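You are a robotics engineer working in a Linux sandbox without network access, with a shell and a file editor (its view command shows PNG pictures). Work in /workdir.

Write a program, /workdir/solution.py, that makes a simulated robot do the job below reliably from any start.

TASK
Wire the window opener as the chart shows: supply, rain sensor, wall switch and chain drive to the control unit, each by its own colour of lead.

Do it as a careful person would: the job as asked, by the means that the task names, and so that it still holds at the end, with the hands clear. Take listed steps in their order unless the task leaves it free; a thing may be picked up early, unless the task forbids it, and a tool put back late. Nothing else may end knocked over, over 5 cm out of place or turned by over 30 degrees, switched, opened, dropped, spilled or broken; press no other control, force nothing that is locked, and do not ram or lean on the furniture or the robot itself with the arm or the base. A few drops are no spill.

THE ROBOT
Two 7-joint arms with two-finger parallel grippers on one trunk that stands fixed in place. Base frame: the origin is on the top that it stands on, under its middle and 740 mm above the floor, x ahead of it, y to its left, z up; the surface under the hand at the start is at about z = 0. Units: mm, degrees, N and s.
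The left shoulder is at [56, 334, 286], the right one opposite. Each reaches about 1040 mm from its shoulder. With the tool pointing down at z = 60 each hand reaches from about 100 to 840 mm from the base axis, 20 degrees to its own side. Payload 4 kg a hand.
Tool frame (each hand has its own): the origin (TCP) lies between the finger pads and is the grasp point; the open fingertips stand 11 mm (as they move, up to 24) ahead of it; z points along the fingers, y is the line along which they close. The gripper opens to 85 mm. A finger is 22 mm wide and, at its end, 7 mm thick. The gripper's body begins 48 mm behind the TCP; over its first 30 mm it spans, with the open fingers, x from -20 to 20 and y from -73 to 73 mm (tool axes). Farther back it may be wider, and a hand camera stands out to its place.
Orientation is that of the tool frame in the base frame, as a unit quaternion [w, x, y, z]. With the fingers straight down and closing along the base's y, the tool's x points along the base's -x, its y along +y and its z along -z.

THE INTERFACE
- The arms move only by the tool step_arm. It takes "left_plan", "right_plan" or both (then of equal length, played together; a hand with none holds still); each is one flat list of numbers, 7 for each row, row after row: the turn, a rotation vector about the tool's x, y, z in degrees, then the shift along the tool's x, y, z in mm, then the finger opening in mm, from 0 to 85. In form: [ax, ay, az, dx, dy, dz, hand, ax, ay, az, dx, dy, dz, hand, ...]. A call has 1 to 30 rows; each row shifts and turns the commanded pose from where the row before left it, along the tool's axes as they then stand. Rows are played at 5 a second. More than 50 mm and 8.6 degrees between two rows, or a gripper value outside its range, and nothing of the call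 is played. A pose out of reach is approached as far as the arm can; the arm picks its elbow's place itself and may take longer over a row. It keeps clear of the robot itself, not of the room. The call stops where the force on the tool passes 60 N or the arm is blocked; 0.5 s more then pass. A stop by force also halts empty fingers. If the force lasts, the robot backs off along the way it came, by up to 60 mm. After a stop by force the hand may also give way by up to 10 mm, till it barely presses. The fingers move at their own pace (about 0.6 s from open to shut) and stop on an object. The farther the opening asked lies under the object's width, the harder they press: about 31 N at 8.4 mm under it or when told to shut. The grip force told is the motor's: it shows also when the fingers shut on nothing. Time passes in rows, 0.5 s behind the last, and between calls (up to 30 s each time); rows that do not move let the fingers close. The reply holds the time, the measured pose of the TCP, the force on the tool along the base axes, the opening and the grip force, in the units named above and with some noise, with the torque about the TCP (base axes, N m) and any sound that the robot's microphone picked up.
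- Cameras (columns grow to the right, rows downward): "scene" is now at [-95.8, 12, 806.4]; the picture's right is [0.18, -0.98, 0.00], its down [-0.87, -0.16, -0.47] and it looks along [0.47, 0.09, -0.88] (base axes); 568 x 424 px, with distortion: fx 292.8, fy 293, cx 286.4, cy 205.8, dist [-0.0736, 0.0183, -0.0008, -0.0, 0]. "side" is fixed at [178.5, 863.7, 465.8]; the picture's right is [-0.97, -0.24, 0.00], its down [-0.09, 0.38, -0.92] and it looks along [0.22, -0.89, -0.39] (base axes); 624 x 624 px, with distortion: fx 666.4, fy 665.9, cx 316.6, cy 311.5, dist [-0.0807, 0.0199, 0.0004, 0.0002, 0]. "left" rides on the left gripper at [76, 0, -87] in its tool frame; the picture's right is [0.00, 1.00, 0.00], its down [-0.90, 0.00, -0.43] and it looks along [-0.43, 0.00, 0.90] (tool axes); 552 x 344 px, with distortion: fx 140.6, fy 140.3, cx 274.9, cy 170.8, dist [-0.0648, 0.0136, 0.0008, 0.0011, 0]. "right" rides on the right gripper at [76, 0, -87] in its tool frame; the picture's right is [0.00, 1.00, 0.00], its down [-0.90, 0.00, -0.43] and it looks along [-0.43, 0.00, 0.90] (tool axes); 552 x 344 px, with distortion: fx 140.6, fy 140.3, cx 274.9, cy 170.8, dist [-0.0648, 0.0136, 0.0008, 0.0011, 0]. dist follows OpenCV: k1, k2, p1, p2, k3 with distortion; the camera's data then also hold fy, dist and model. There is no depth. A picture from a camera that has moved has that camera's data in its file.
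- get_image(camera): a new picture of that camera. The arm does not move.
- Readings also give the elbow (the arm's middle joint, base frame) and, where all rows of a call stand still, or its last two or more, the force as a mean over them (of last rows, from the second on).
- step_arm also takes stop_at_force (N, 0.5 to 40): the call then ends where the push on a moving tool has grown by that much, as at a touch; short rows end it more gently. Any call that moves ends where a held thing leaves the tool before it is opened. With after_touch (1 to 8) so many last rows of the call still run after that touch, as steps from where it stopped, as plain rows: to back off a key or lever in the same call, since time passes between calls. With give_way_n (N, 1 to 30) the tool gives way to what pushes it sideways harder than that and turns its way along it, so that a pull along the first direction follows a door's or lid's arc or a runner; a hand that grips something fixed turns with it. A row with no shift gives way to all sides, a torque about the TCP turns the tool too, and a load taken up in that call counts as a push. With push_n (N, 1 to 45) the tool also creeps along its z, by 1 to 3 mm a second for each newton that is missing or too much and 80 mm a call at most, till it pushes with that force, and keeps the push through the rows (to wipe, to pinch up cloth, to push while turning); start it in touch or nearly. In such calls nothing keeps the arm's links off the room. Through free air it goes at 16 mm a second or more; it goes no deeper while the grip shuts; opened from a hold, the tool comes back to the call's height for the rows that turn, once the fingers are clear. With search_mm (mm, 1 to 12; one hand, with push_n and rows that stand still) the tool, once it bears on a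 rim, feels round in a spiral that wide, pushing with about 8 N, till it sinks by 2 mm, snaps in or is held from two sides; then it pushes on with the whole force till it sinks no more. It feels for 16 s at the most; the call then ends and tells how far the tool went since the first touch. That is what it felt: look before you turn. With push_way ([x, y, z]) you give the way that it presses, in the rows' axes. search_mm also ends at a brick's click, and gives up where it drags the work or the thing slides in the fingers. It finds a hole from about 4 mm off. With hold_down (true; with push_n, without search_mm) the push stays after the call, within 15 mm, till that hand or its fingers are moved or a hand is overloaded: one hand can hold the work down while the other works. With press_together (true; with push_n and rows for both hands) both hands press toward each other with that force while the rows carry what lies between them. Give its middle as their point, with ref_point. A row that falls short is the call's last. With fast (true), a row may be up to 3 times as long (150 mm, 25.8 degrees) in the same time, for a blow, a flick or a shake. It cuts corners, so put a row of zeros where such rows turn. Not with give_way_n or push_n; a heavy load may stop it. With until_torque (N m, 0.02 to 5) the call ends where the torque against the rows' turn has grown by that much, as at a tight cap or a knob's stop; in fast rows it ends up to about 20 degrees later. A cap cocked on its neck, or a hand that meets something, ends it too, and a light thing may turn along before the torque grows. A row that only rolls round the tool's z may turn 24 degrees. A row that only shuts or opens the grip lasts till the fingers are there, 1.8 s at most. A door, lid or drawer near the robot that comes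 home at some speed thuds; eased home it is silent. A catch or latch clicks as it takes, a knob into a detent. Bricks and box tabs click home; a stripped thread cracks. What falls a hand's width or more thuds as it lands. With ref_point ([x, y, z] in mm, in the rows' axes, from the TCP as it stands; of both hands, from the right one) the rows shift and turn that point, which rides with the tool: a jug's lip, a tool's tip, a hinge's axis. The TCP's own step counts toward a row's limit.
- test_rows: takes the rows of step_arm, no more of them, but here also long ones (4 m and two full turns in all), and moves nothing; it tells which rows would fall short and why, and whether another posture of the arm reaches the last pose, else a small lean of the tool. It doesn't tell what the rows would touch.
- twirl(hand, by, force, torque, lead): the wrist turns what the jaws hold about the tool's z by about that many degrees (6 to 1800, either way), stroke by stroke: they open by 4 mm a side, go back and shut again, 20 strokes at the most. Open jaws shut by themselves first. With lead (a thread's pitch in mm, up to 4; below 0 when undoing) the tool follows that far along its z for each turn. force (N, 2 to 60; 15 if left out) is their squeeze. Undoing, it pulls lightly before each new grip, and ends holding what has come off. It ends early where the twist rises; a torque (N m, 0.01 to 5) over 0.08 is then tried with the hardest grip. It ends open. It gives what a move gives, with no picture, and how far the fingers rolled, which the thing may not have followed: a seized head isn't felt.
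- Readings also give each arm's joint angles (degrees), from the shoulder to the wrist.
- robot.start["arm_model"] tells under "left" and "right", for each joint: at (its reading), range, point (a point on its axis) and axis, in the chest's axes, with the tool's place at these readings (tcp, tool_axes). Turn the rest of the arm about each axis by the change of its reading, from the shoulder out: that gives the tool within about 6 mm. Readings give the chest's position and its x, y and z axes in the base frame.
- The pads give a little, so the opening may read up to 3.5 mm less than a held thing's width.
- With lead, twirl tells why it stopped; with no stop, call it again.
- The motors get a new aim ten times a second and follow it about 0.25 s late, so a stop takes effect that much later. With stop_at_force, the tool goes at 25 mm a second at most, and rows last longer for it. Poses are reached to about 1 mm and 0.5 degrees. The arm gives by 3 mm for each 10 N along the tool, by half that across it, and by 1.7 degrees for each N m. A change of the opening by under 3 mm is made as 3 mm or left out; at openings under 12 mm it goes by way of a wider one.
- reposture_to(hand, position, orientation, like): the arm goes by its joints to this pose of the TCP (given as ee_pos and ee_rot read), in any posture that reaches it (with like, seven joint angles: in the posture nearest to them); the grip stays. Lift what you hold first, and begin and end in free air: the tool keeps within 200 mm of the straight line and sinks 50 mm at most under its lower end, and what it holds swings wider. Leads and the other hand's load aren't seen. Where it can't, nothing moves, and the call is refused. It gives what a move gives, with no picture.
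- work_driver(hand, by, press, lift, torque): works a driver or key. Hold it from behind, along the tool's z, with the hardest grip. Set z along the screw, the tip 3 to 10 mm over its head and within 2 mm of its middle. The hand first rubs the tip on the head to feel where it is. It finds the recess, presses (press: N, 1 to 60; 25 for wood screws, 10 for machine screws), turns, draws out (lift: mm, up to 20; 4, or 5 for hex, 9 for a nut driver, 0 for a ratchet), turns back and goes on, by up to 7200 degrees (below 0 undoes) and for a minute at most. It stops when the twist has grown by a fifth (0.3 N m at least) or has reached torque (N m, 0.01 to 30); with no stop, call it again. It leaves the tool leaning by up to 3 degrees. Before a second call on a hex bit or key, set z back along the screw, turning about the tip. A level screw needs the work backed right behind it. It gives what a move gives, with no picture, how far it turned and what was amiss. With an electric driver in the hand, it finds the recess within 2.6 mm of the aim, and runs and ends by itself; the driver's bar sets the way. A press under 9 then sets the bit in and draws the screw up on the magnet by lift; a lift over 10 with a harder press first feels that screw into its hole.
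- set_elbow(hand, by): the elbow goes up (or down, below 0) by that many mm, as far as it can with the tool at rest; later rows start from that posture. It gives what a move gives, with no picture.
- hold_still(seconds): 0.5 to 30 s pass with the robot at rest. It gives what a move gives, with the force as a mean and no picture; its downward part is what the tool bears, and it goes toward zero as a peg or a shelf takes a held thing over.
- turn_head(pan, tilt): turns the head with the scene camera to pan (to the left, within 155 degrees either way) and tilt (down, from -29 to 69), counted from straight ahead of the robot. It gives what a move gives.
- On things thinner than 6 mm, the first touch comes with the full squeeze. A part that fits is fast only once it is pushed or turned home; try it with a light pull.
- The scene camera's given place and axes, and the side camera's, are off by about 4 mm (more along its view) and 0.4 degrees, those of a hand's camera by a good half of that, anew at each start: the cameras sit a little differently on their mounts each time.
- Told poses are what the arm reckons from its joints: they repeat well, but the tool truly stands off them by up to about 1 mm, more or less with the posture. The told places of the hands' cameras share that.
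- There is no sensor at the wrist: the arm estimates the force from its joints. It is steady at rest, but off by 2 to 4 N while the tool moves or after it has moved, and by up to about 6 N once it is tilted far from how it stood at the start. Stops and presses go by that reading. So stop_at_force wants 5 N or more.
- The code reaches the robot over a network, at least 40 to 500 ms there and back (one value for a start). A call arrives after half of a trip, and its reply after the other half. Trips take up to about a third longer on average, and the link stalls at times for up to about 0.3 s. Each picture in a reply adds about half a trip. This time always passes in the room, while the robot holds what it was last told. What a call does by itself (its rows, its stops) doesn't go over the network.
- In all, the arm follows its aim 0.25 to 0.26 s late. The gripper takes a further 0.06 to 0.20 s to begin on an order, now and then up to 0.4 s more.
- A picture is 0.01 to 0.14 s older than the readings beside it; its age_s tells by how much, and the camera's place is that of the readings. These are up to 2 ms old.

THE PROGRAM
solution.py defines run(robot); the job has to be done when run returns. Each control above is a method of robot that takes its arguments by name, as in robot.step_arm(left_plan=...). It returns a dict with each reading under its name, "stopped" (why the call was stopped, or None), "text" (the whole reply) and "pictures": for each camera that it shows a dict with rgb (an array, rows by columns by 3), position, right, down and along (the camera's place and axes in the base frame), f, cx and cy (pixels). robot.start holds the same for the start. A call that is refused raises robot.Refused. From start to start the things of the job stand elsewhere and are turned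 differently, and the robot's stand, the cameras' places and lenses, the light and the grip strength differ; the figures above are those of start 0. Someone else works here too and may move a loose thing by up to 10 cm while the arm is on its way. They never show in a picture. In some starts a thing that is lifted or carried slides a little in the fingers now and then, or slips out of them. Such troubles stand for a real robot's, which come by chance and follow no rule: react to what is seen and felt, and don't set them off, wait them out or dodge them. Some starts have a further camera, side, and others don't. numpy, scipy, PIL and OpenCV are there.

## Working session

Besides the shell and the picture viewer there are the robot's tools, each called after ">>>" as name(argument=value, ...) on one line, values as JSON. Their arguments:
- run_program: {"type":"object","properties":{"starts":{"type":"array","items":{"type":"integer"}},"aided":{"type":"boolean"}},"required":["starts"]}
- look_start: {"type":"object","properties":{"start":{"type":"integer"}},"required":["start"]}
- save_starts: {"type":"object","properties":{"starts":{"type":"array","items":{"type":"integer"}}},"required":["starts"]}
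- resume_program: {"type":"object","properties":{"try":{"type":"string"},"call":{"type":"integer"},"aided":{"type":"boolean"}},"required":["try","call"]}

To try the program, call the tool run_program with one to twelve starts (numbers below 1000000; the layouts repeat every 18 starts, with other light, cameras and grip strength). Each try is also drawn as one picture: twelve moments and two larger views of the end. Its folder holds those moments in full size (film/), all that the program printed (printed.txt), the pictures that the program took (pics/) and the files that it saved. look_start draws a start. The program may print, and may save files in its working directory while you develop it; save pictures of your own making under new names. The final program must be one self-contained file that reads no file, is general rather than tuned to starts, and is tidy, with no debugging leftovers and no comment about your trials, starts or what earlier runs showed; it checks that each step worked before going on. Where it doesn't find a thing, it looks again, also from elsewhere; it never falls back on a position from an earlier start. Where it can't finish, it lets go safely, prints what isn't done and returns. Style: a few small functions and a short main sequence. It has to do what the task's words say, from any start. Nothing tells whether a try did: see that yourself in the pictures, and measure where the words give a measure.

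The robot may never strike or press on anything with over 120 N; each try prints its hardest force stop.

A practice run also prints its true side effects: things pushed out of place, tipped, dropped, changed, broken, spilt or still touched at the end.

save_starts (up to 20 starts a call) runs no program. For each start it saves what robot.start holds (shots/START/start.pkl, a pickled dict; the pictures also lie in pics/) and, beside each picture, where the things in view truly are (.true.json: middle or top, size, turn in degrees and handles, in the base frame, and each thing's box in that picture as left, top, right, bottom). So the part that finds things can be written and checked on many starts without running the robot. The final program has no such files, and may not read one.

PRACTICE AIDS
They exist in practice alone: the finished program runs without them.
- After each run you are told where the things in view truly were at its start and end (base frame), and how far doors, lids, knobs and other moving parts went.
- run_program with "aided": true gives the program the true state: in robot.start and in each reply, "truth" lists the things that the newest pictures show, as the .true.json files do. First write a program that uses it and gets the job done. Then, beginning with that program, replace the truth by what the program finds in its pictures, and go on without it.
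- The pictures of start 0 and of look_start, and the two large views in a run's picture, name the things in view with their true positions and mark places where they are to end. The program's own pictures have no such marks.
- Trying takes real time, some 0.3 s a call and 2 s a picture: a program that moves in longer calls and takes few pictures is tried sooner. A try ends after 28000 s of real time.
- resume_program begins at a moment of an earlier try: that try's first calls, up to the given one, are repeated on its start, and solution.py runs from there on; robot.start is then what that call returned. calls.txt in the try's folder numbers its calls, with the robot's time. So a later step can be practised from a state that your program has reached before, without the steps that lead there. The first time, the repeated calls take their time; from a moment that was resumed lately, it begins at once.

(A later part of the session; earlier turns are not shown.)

>>> run_program(starts=[505,506,508,509,510,511,513,514,515,516,517,520])

```text
start 505: the program ran to its end; ended at 658 s after 266 calls; force stops 0; side effects: none; picture: runs/042_start505/film.png
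truly, at the start (base frame, mm): red lead middle [204.0, 280.0, 3.0]; red plug middle [188.0, 148.0, 8.0], turned -90.0 degrees; red plug middle [236.0, 151.0, 8.0], turned -85.0 degrees; blue lead middle [365.0, 247.0, 3.0]; blue plug middle [351.0, 113.0, 8.0], turned 45.0 degrees; blue plug middle [399.0, 116.0, 8.0], turned -95.0 degrees; yellow lead middle [307.0, -92.0, 3.0]; yellow plug middle [305.0, 46.0, 8.0], turned -167.0 degrees; yellow plug middle [351.0, 31.0, 8.0], turned -94.0 degrees; black lead middle [243.0, -167.0, 3.0]; black plug middle [232.0, -35.0, 8.0], turned -116.0 degrees; black plug middle [279.0, -39.0, 8.0], turned -91.0 degrees
truly, at the end (base frame, mm): red lead middle [317.0, 308.0, 17.0]; red plug middle [425.0, 187.0, 38.0], turned -93.0 degrees; red plug middle [425.0, 400.0, 38.0], turned -90.0 degrees; blue lead middle [367.0, 252.0, 15.0]; blue plug middle [427.0, 139.0, 38.0], turned 142.0 degrees; blue plug middle [427.0, 285.0, 38.0], turned -89.0 degrees; yellow lead middle [323.0, -33.0, 19.0]; yellow plug middle [427.0, 91.0, 38.0], turned 48.0 degrees; yellow plug middle [427.0, -50.0, 38.0], turned 69.0 degrees; black lead middle [304.0, -56.0, 17.0]; black plug middle [425.0, 43.0, 38.0], turned 10.0 degrees; black plug middle [425.0, -155.0, 38.0], turned -54.0 degrees

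start 506: the program ran to its end; ended at 673 s after 272 calls; force stops 0; side effects: none; picture: runs/042_start506/film.png
truly, at the start (base frame, mm): red lead middle [210.0, 164.0, 3.0]; red plug middle [235.0, 33.0, 8.0], turned -72.0 degrees; red plug middle [279.0, 51.0, 8.0], turned -67.0 degrees; blue lead middle [375.0, 249.0, 3.0]; blue plug middle [336.0, 119.0, 8.0], turned -79.0 degrees; blue plug middle [384.0, 114.0, 8.0], turned -106.0 degrees; yellow lead middle [354.0, -184.0, 3.0]; yellow plug middle [321.0, -53.0, 8.0], turned -87.0 degrees; yellow plug middle [369.0, -49.0, 8.0], turned -82.0 degrees; black lead middle [207.0, -292.0, 3.0]; black plug middle [216.0, -159.0, 8.0], turned -125.0 degrees; black plug middle [263.0, -171.0, 8.0], turned -101.0 degrees
truly, at the end (base frame, mm): red lead middle [307.0, 200.0, 16.0]; red plug middle [425.0, 87.0, 38.0], turned -175.0 degrees; red plug middle [425.0, 300.0, 38.0], turned -93.0 degrees; blue lead middle [328.0, 146.0, 20.0]; blue plug middle [427.0, 185.0, 38.0], turned 146.0 degrees; blue plug middle [427.0, 39.0, 38.0], turned -133.0 degrees; yellow lead middle [299.0, -79.0, 17.0]; yellow plug middle [427.0, -9.0, 38.0], turned 27.0 degrees; yellow plug middle [427.0, -150.0, 38.0], turned -74.0 degrees; black lead middle [320.0, -156.0, 19.0]; black plug middle [425.0, -255.0, 38.0], turned 24.0 degrees; black plug middle [425.0, -57.0, 38.0], turned -6.0 degrees

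start 508: the program ran to its end; ended at 648 s after 260 calls; force stops 0; side effects: none; picture: runs/042_start508/film.png
truly, at the start (base frame, mm): red lead middle [181.0, 90.0, 3.0]; red plug middle [210.0, -40.0, 8.0], turned 101.0 degrees; red plug middle [255.0, -21.0, 8.0], turned -65.0 degrees; blue lead middle [390.0, 214.0, 3.0]; blue plug middle [317.0, 107.0, 8.0], turned -109.0 degrees; blue plug middle [356.0, 80.0, 8.0], turned 168.0 degrees; yellow lead middle [320.0, -255.0, 3.0]; yellow plug middle [349.0, -123.0, 8.0], turned -110.0 degrees; yellow plug middle [392.0, -142.0, 8.0], turned -105.0 degrees; black lead middle [257.0, -245.0, 5.0]; black plug middle [175.0, -145.0, 8.0], turned -84.0 degrees; black plug middle [216.0, -115.0, 8.0], turned 46.0 degrees
truly, at the end (base frame, mm): red lead middle [306.0, 140.0, 16.0]; red plug middle [425.0, 37.0, 38.0], turned 151.0 degrees; red plug middle [425.0, 250.0, 38.0], turned 179.0 degrees; blue lead middle [319.0, 83.0, 20.0]; blue plug middle [427.0, 135.0, 38.0], turned 157.0 degrees; blue plug middle [427.0, -11.0, 38.0], turned 124.0 degrees; yellow lead middle [317.0, -169.0, 17.0]; yellow plug middle [427.0, -59.0, 38.0], turned -12.0 degrees; yellow plug middle [427.0, -200.0, 38.0], turned -51.0 degrees; black lead middle [324.0, -215.0, 17.0]; black plug middle [425.0, -107.0, 38.0], turned 74.0 degrees; black plug middle [425.0, -305.0, 38.0], turned -93.0 degrees

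start 509: the program ran to its end; ended at 734 s after 319 calls; force stops 0; side effects: none; picture: runs/042_start509/film.png
truly, at the start (base frame, mm): red lead middle [315.0, -225.0, 3.0]; red plug middle [434.0, -166.0, 8.0], turned 34.0 degrees; red plug middle [405.0, -127.0, 8.0], turned 39.0 degrees; blue lead middle [399.0, -5.0, 3.0]; blue plug middle [533.0, -28.0, 8.0], turned 18.0 degrees; blue plug middle [532.0, 20.0, 8.0], turned -9.0 degrees; yellow lead middle [769.0, 16.0, 3.0]; yellow plug middle [651.0, -48.0, 8.0], turned 18.0 degrees; yellow plug middle [635.0, -3.0, 8.0], turned 23.0 degrees; black lead middle [722.0, -117.0, 3.0]; black plug middle [602.0, -175.0, 8.0], turned -5.0 degrees; black plug middle [589.0, -129.0, 8.0], turned 18.0 degrees
truly, at the end (base frame, mm): red lead middle [353.0, -44.0, 17.0]; red plug middle [463.0, 75.0, 38.0], turned -159.0 degrees; red plug middle [250.0, 75.0, 38.0], turned -118.0 degrees; blue lead middle [435.0, -51.0, 17.0]; blue plug middle [511.0, 77.0, 38.0], turned -130.0 degrees; blue plug middle [365.0, 77.0, 38.0], turned -123.0 degrees; yellow lead middle [683.0, 16.0, 19.0]; yellow plug middle [700.0, 77.0, 38.0], turned 0.0 degrees; yellow plug middle [559.0, 77.0, 38.0], turned 14.0 degrees; black lead middle [707.0, -46.0, 18.0]; black plug middle [607.0, 75.0, 38.0], turned 22.0 degrees; black plug middle [805.0, 75.0, 38.0], turned 1.0 degrees
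yellow lead: the fingers came down on something

start 510: the program ran to its end; ended at 676 s after 264 calls; force stops 0; side effects: none; picture: runs/042_start510/film.png
truly, at the start (base frame, mm): red lead middle [142.0, 84.0, 3.0]; red plug middle [169.0, -46.0, 8.0], turned -71.0 degrees; red plug middle [213.0, -28.0, 8.0], turned -66.0 degrees; blue lead middle [305.0, 96.0, 3.0]; blue plug middle [293.0, -39.0, 8.0], turned -67.0 degrees; blue plug middle [341.0, -35.0, 8.0], turned -94.0 degrees; yellow lead middle [314.0, -333.0, 5.0]; yellow plug middle [318.0, -196.0, 8.0], turned -99.0 degrees; yellow plug middle [367.0, -209.0, 8.0], turned 33.0 degrees; black lead middle [301.0, -269.0, 4.0]; black plug middle [225.0, -161.0, 8.0], turned 17.0 degrees; black plug middle [268.0, -140.0, 8.0], turned 52.0 degrees
truly, at the end (base frame, mm): red lead middle [305.0, 97.0, 17.0]; red plug middle [424.0, -13.0, 37.0], turned 162.0 degrees; red plug middle [424.0, 200.0, 37.0], turned 170.0 degrees; blue lead middle [299.0, 13.0, 18.0]; blue plug middle [427.0, -61.0, 38.0], turned -134.0 degrees; blue plug middle [427.0, 85.0, 38.0], turned 131.0 degrees; yellow lead middle [372.0, -257.0, 33.0]; yellow plug middle [427.0, -250.0, 38.0], turned -89.0 degrees; yellow plug middle [427.0, -109.0, 38.0], turned 90.0 degrees; black lead middle [318.0, -266.0, 34.0]; black plug middle [425.0, -157.0, 38.0], turned -120.0 degrees; black plug middle [425.0, -355.0, 38.0], turned -91.0 degrees

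start 511: the program ran to its end; ended at 752 s after 301 calls; force stops 0; side effects: none; picture: runs/042_start511/film.png
truly, at the start (base frame, mm): red lead middle [172.0, 239.0, 3.0]; red plug middle [173.0, 107.0, 8.0], turned -82.0 degrees; red plug middle [220.0, 116.0, 8.0], turned -78.0 degrees; blue lead middle [376.0, 256.0, 3.0]; blue plug middle [311.0, 140.0, 8.0], turned -105.0 degrees; blue plug middle [355.0, 120.0, 8.0], turned -129.0 degrees; yellow lead middle [400.0, -223.0, 3.0]; yellow plug middle [342.0, -106.0, 8.0], turned -69.0 degrees; yellow plug middle [386.0, -86.0, 8.0], turned 5.0 degrees; black lead middle [279.0, -82.0, 3.0]; black plug middle [310.0, 47.0, 8.0], turned -134.0 degrees; black plug middle [354.0, 28.0, 8.0], turned -111.0 degrees
truly, at the end (base frame, mm): red lead middle [307.0, 199.0, 17.0]; red plug middle [425.0, 87.0, 38.0], turned -119.0 degrees; red plug middle [425.0, 300.0, 38.0], turned -122.0 degrees; blue lead middle [328.0, 142.0, 20.0]; blue plug middle [427.0, 185.0, 38.0], turned 103.0 degrees; blue plug middle [427.0, 39.0, 38.0], turned 91.0 degrees; yellow lead middle [314.0, -90.0, 17.0]; yellow plug middle [427.0, -150.0, 38.0], turned -18.0 degrees; yellow plug middle [427.0, -9.0, 38.0], turned 83.0 degrees; black lead middle [304.0, -156.0, 17.0]; black plug middle [425.0, -57.0, 38.0], turned 26.0 degrees; black plug middle [425.0, -255.0, 38.0], turned -2.0 degrees

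start 513: the program ran to its end; ended at 834 s after 337 calls; force stops 0; side effects: none; picture: runs/042_start513/film.png
truly, at the start (base frame, mm): red lead middle [284.0, 124.0, 4.0]; red plug middle [207.0, 13.0, 8.0], turned 123.0 degrees; red plug middle [253.0, -3.0, 8.0], turned -130.0 degrees; blue lead middle [343.0, 191.0, 4.0]; blue plug middle [354.0, 52.0, 8.0], turned 42.0 degrees; blue plug middle [398.0, 74.0, 8.0], turned -29.0 degrees; yellow lead middle [324.0, -218.0, 3.0]; yellow plug middle [336.0, -83.0, 8.0], turned -106.0 degrees; yellow plug middle [383.0, -96.0, 8.0], turned -101.0 degrees; black lead middle [200.0, -258.0, 3.0]; black plug middle [238.0, -131.0, 8.0], turned -137.0 degrees; black plug middle [281.0, -153.0, 8.0], turned -114.0 degrees
truly, at the end (base frame, mm): red lead middle [359.0, 205.0, 30.0]; red plug middle [424.0, 87.0, 39.0], turned 65.0 degrees; red plug middle [425.0, 300.0, 38.0], turned -89.0 degrees; blue lead middle [365.0, 169.0, 23.0]; blue plug middle [427.0, 185.0, 38.0], turned 44.0 degrees; blue plug middle [427.0, 39.0, 38.0], turned 93.0 degrees; yellow lead middle [389.0, -158.0, 34.0]; yellow plug middle [427.0, -150.0, 38.0], turned 93.0 degrees; yellow plug middle [427.0, -9.0, 38.0], turned 89.0 degrees; black lead middle [304.0, -156.0, 18.0]; black plug middle [425.0, -57.0, 38.0], turned -62.0 degrees; black plug middle [425.0, -255.0, 38.0], turned -89.0 degrees
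blue lead: the plug did not come up with the hand
blue lead: the plug did not come up with the hand

start 514: the program ran to its end; ended at 699 s after 280 calls; force stops 0; side effects: none; picture: runs/042_start514/film.png
truly, at the start (base frame, mm): red lead middle [139.0, 119.0, 3.0]; red plug middle [166.0, -11.0, 8.0], turned -60.0 degrees; red plug middle [210.0, 7.0, 8.0], turned 100.0 degrees; blue lead middle [384.0, 229.0, 3.0]; blue plug middle [341.0, 101.0, 8.0], turned -81.0 degrees; blue plug middle [388.0, 94.0, 8.0], turned -108.0 degrees; yellow lead middle [324.0, -133.0, 3.0]; yellow plug middle [320.0, 4.0, 8.0], turned -98.0 degrees; yellow plug middle [366.0, -8.0, 8.0], turned 82.0 degrees; black lead middle [274.0, -275.0, 3.0]; black plug middle [229.0, -150.0, 8.0], turned -101.0 degrees; black plug middle [277.0, -142.0, 8.0], turned -77.0 degrees
truly, at the end (base frame, mm): red lead middle [331.0, 161.0, 32.0]; red plug middle [424.0, 86.0, 39.0], turned -50.0 degrees; red plug middle [425.0, 300.0, 38.0], turned -91.0 degrees; blue lead middle [309.0, 112.0, 19.0]; blue plug middle [427.0, 185.0, 38.0], turned 136.0 degrees; blue plug middle [427.0, 39.0, 38.0], turned -126.0 degrees; yellow lead middle [320.0, -128.0, 19.0]; yellow plug middle [427.0, -9.0, 38.0], turned 58.0 degrees; yellow plug middle [427.0, -150.0, 38.0], turned -3.0 degrees; black lead middle [304.0, -155.0, 16.0]; black plug middle [425.0, -57.0, 38.0], turned -26.0 degrees; black plug middle [425.0, -255.0, 38.0], turned 10.0 degrees

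start 515: the program ran to its end; ended at 677 s after 288 calls; force stops 0; side effects: none; picture: runs/042_start515/film.png
truly, at the start (base frame, mm): red lead middle [232.0, 215.0, 4.0]; red plug middle [172.0, 95.0, 8.0], turned -32.0 degrees; red plug middle [218.0, 84.0, 8.0], turned -83.0 degrees; blue lead middle [277.0, 216.0, 4.0]; blue plug middle [333.0, 90.0, 8.0], turned -138.0 degrees; blue plug middle [372.0, 124.0, 8.0], turned -154.0 degrees; yellow lead middle [380.0, -176.0, 3.0]; yellow plug middle [310.0, -63.0, 8.0], turned -62.0 degrees; yellow plug middle [353.0, -42.0, 8.0], turned -22.0 degrees; black lead middle [242.0, -120.0, 3.0]; black plug middle [161.0, -14.0, 8.0], turned 55.0 degrees; black plug middle [204.0, 7.0, 8.0], turned -77.0 degrees; tape roll middle [670.0, -520.0, 20.0], turned -90.0 degrees
truly, at the end (base frame, mm): red lead middle [306.0, 193.0, 18.0]; red plug middle [425.0, 87.0, 38.0], turned -96.0 degrees; red plug middle [425.0, 300.0, 38.0], turned -92.0 degrees; blue lead middle [299.0, 117.0, 16.0]; blue plug middle [427.0, 39.0, 38.0], turned 173.0 degrees; blue plug middle [427.0, 185.0, 38.0], turned 154.0 degrees; yellow lead middle [299.0, -87.0, 18.0]; yellow plug middle [427.0, -9.0, 38.0], turned 78.0 degrees; yellow plug middle [427.0, -150.0, 38.0], turned 30.0 degrees; black lead middle [304.0, -157.0, 18.0]; black plug middle [425.0, -57.0, 38.0], turned -86.0 degrees; black plug middle [425.0, -255.0, 38.0], turned 20.0 degrees

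start 516: the program ran to its end; ended at 646 s after 293 calls; force stops 0; side effects: none; picture: runs/042_start516/film.png
truly, at the start (base frame, mm): red lead middle [240.0, 154.0, 3.0]; red plug middle [196.0, 29.0, 8.0], turned -102.0 degrees; red plug middle [243.0, 21.0, 8.0], turned -97.0 degrees; blue lead middle [363.0, 180.0, 3.0]; blue plug middle [319.0, 52.0, 8.0], turned -81.0 degrees; blue plug middle [366.0, 44.0, 8.0], turned -108.0 degrees; yellow lead middle [359.0, -211.0, 3.0]; yellow plug middle [305.0, -87.0, 8.0], turned -77.0 degrees; yellow plug middle [352.0, -76.0, 8.0], turned -72.0 degrees; black lead middle [239.0, -201.0, 3.0]; black plug middle [196.0, -76.0, 8.0], turned -102.0 degrees; black plug middle [243.0, -68.0, 8.0], turned -78.0 degrees; tape roll middle [670.0, -520.0, 20.0], turned -90.0 degrees
truly, at the end (base frame, mm): red lead middle [308.0, 201.0, 17.0]; red plug middle [425.0, 87.0, 38.0], turned 151.0 degrees; red plug middle [425.0, 300.0, 38.0], turned -94.0 degrees; blue lead middle [301.0, 117.0, 17.0]; blue plug middle [427.0, 39.0, 37.0], turned -179.0 degrees; blue plug middle [427.0, 185.0, 38.0], turned 94.0 degrees; yellow lead middle [351.0, -128.0, 19.0]; yellow plug middle [427.0, -150.0, 38.0], turned 35.0 degrees; yellow plug middle [427.0, -9.0, 38.0], turned 55.0 degrees; black lead middle [304.0, -157.0, 18.0]; black plug middle [425.0, -57.0, 38.0], turned -49.0 degrees; black plug middle [425.0, -255.0, 38.0], turned -13.0 degrees

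start 517: the program ran to its end; ended at 636 s after 289 calls; force stops 0; side effects: none; picture: runs/042_start517/film.png
truly, at the start (base frame, mm): red lead middle [254.0, 167.0, 3.0]; red plug middle [196.0, 47.0, 8.0], turned 154.0 degrees; red plug middle [242.0, 36.0, 8.0], turned -166.0 degrees; blue lead middle [265.0, 253.0, 4.0]; blue plug middle [291.0, 121.0, 8.0], turned -62.0 degrees; blue plug middle [337.0, 138.0, 8.0], turned 58.0 degrees; yellow lead middle [400.0, -269.0, 3.0]; yellow plug middle [337.0, -157.0, 8.0], turned -67.0 degrees; yellow plug middle [378.0, -132.0, 8.0], turned 28.0 degrees; black lead middle [258.0, -277.0, 3.0]; black plug middle [231.0, -147.0, 8.0], turned -109.0 degrees; black plug middle [279.0, -146.0, 8.0], turned -86.0 degrees
truly, at the end (base frame, mm): red lead middle [308.0, 203.0, 16.0]; red plug middle [425.0, 87.0, 38.0], turned -135.0 degrees; red plug middle [425.0, 300.0, 38.0], turned -92.0 degrees; blue lead middle [333.0, 150.0, 20.0]; blue plug middle [427.0, 185.0, 38.0], turned 118.0 degrees; blue plug middle [427.0, 39.0, 38.0], turned 105.0 degrees; yellow lead middle [332.0, -93.0, 24.0]; yellow plug middle [427.0, -150.0, 38.0], turned 122.0 degrees; yellow plug middle [427.0, -9.0, 38.0], turned 49.0 degrees; black lead middle [319.0, -155.0, 18.0]; black plug middle [424.0, -255.0, 37.0], turned -12.0 degrees; black plug middle [425.0, -57.0, 38.0], turned -24.0 degrees

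start 520: the program ran to its end; ended at 660 s after 268 calls; force stops 0; side effects: none; picture: runs/042_start520/film.png
truly, at the start (base frame, mm): red lead middle [276.0, 210.0, 3.0]; red plug middle [229.0, 86.0, 8.0], turned -103.0 degrees; red plug middle [276.0, 77.0, 8.0], turned -98.0 degrees; blue lead middle [397.0, 254.0, 3.0]; blue plug middle [334.0, 141.0, 8.0], turned -106.0 degrees; blue plug middle [376.0, 118.0, 8.0], turned 178.0 degrees; yellow lead middle [313.0, -194.0, 3.0]; yellow plug middle [347.0, -61.0, 8.0], turned -64.0 degrees; yellow plug middle [389.0, -84.0, 8.0], turned -157.0 degrees; black lead middle [284.0, -279.0, 4.0]; black plug middle [202.0, -166.0, 8.0], turned 129.0 degrees; black plug middle [256.0, -155.0, 8.0], turned -59.0 degrees
truly, at the end (base frame, mm): red lead middle [306.0, 192.0, 17.0]; red plug middle [425.0, 87.0, 38.0], turned -160.0 degrees; red plug middle [424.0, 300.0, 38.0], turned -96.0 degrees; blue lead middle [316.0, 132.0, 19.0]; blue plug middle [427.0, 185.0, 37.0], turned 168.0 degrees; blue plug middle [427.0, 39.0, 38.0], turned -101.0 degrees; yellow lead middle [299.0, -79.0, 16.0]; yellow plug middle [427.0, -9.0, 38.0], turned 52.0 degrees; yellow plug middle [427.0, -150.0, 38.0], turned -2.0 degrees; black lead middle [303.0, -157.0, 18.0]; black plug middle [424.0, -57.0, 37.0], turned -2.0 degrees; black plug middle [424.0, -255.0, 38.0], turned -147.0 degrees
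```

>>> run_program(starts=[521])

```text
start 521: the program ran to its end; ended at 659 s after 275 calls; force stops 0; side effects: none; picture: runs/043_start521/film.png
truly, at the start (base frame, mm): red lead middle [239.0, 297.0, 3.0]; red plug middle [200.0, 170.0, 8.0], turned -99.0 degrees; red plug middle [248.0, 165.0, 8.0], turned -95.0 degrees; blue lead middle [310.0, 250.0, 3.0]; blue plug middle [302.0, 115.0, 8.0], turned -66.0 degrees; blue plug middle [349.0, 120.0, 8.0], turned -93.0 degrees; yellow lead middle [282.0, -147.0, 3.0]; yellow plug middle [300.0, -13.0, 8.0], turned -108.0 degrees; yellow plug middle [346.0, -28.0, 8.0], turned -103.0 degrees; black lead middle [216.0, -40.0, 3.0]; black plug middle [189.0, 90.0, 8.0], turned 93.0 degrees; black plug middle [237.0, 91.0, 8.0], turned 90.0 degrees
truly, at the end (base frame, mm): red lead middle [306.0, 294.0, 16.0]; red plug middle [425.0, 187.0, 38.0], turned -101.0 degrees; red plug middle [424.0, 400.0, 37.0], turned -94.0 degrees; blue lead middle [299.0, 215.0, 17.0]; blue plug middle [427.0, 139.0, 38.0], turned -124.0 degrees; blue plug middle [427.0, 285.0, 38.0], turned -91.0 degrees; yellow lead middle [317.0, 7.0, 17.0]; yellow plug middle [427.0, -50.0, 38.0], turned 67.0 degrees; yellow plug middle [427.0, 91.0, 38.0], turned -45.0 degrees; black lead middle [303.0, -57.0, 17.0]; black plug middle [424.0, 43.0, 37.0], turned 8.0 degrees; black plug middle [425.0, -155.0, 38.0], turned 23.0 degrees
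```

View /workdir/runs/042_start513/film.png

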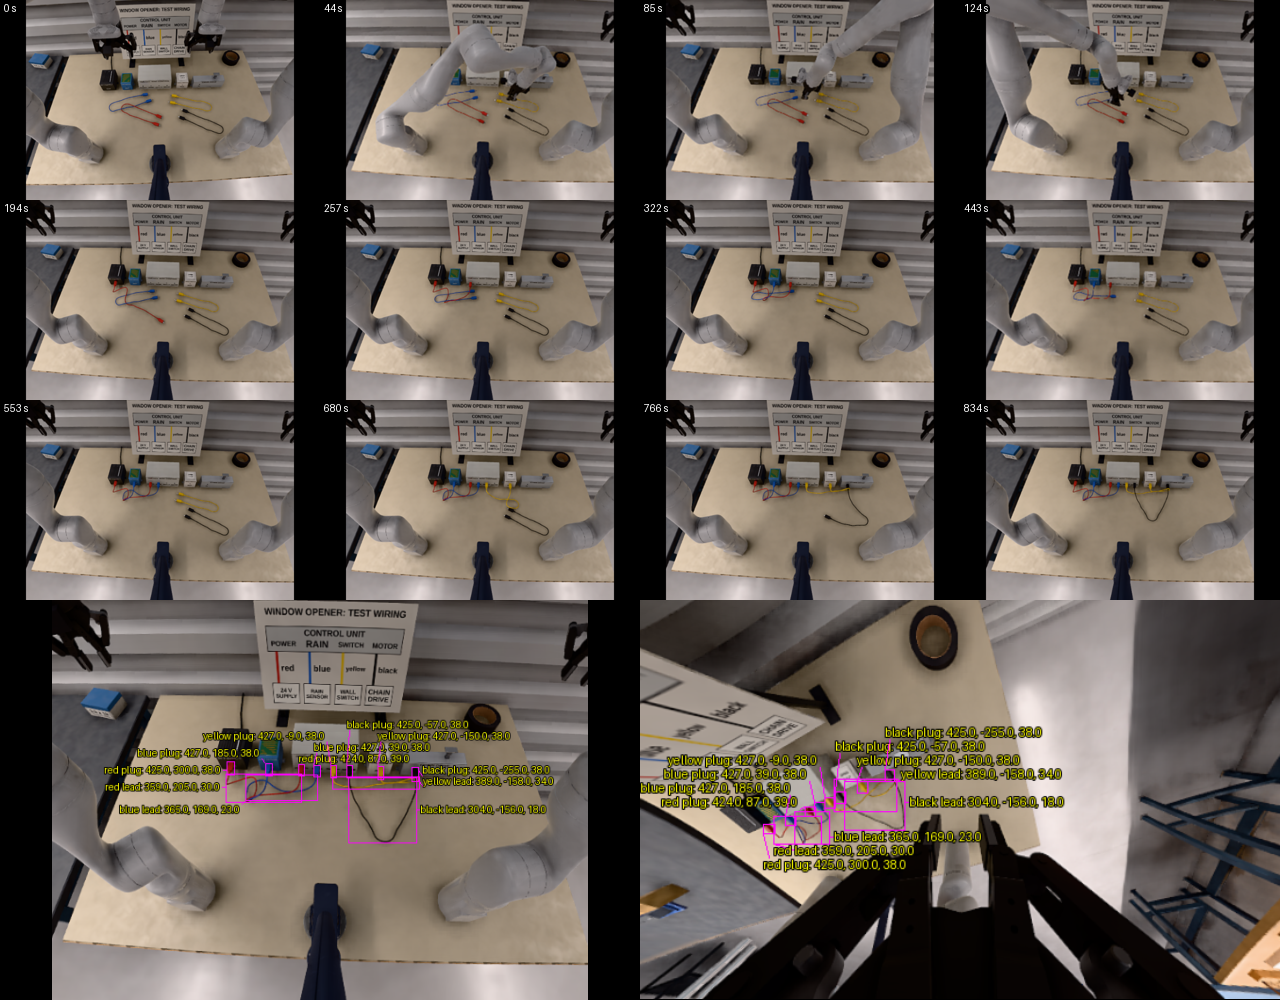

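```bash
cd /workdir && md5sum solution.py dev/main_v14.py && wc -l solution.py && grep -n -i "open(\|truth\|pickle\|json\|trial\|debug\|practice\|print(" solution.py; awk 'length>120' solution.py | wc -l; for f in runs/041_*/printed.txt runs/042_*/printed.txt; do [ -s $f ] && echo "$f: $(tr '\n' ';' < $f)"; done; sed -n '/^def wire/,$p' solution.py
```

```text
776cc7620ae3ccb85f87111894ce96f7  solution.py
776cc7620ae3ccb85f87111894ce96f7  dev/main_v14.py
969 solution.py
951:            print(f'{colour} lead: {setback}')
955:            print(f'{colour} lead: {setback}')
966:        print(f'stopped: {trouble}')
969:            print(f'not done: the {socket.colour} lead is not plugged into {socket.name}')
0
runs/041_start414/printed.txt: yellow lead: the plug did not come up with the hand;
runs/041_start432/printed.txt: red lead: the hand did not get to its pose;red lead: the plug did not snap in;blue lead: the plug did not snap in;yellow lead: the plug did not come up with the hand;
runs/042_start509/printed.txt: yellow lead: the fingers came down on something;
runs/042_start513/printed.txt: blue lead: the plug did not come up with the hand;blue lead: the plug did not come up with the hand;
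def wire(bench):
    """Takes the leads in their order; one that keeps failing is given up."""
    tries = Counter()
    while todo := [socket for socket in bench.open_sockets() if tries[socket.colour] < 24]:
        colour = todo[0].colour
        sockets = [socket for socket in todo if socket.colour == colour]
        tries[colour] += 1
        try:
            bench.advance(sockets)
        except NoPlug as setback:
            print(f'{colour} lead: {setback}')
            tries[colour] += 3
            bench.search(sockets)
        except Setback as setback:
            print(f'{colour} lead: {setback}')


def run(robot):
    bench = Bench(robot)
    try:
        bench.locate_row()
        bench.clear_view()
        bench.measure_row()
        wire(bench)
    except (Halt, robot.Refused) as trouble:
        print(f'stopped: {trouble}')
    for socket in SOCKETS:
        if socket not in bench.seated:
            print(f'not done: the {socket.colour} lead is not plugged into {socket.name}')
```

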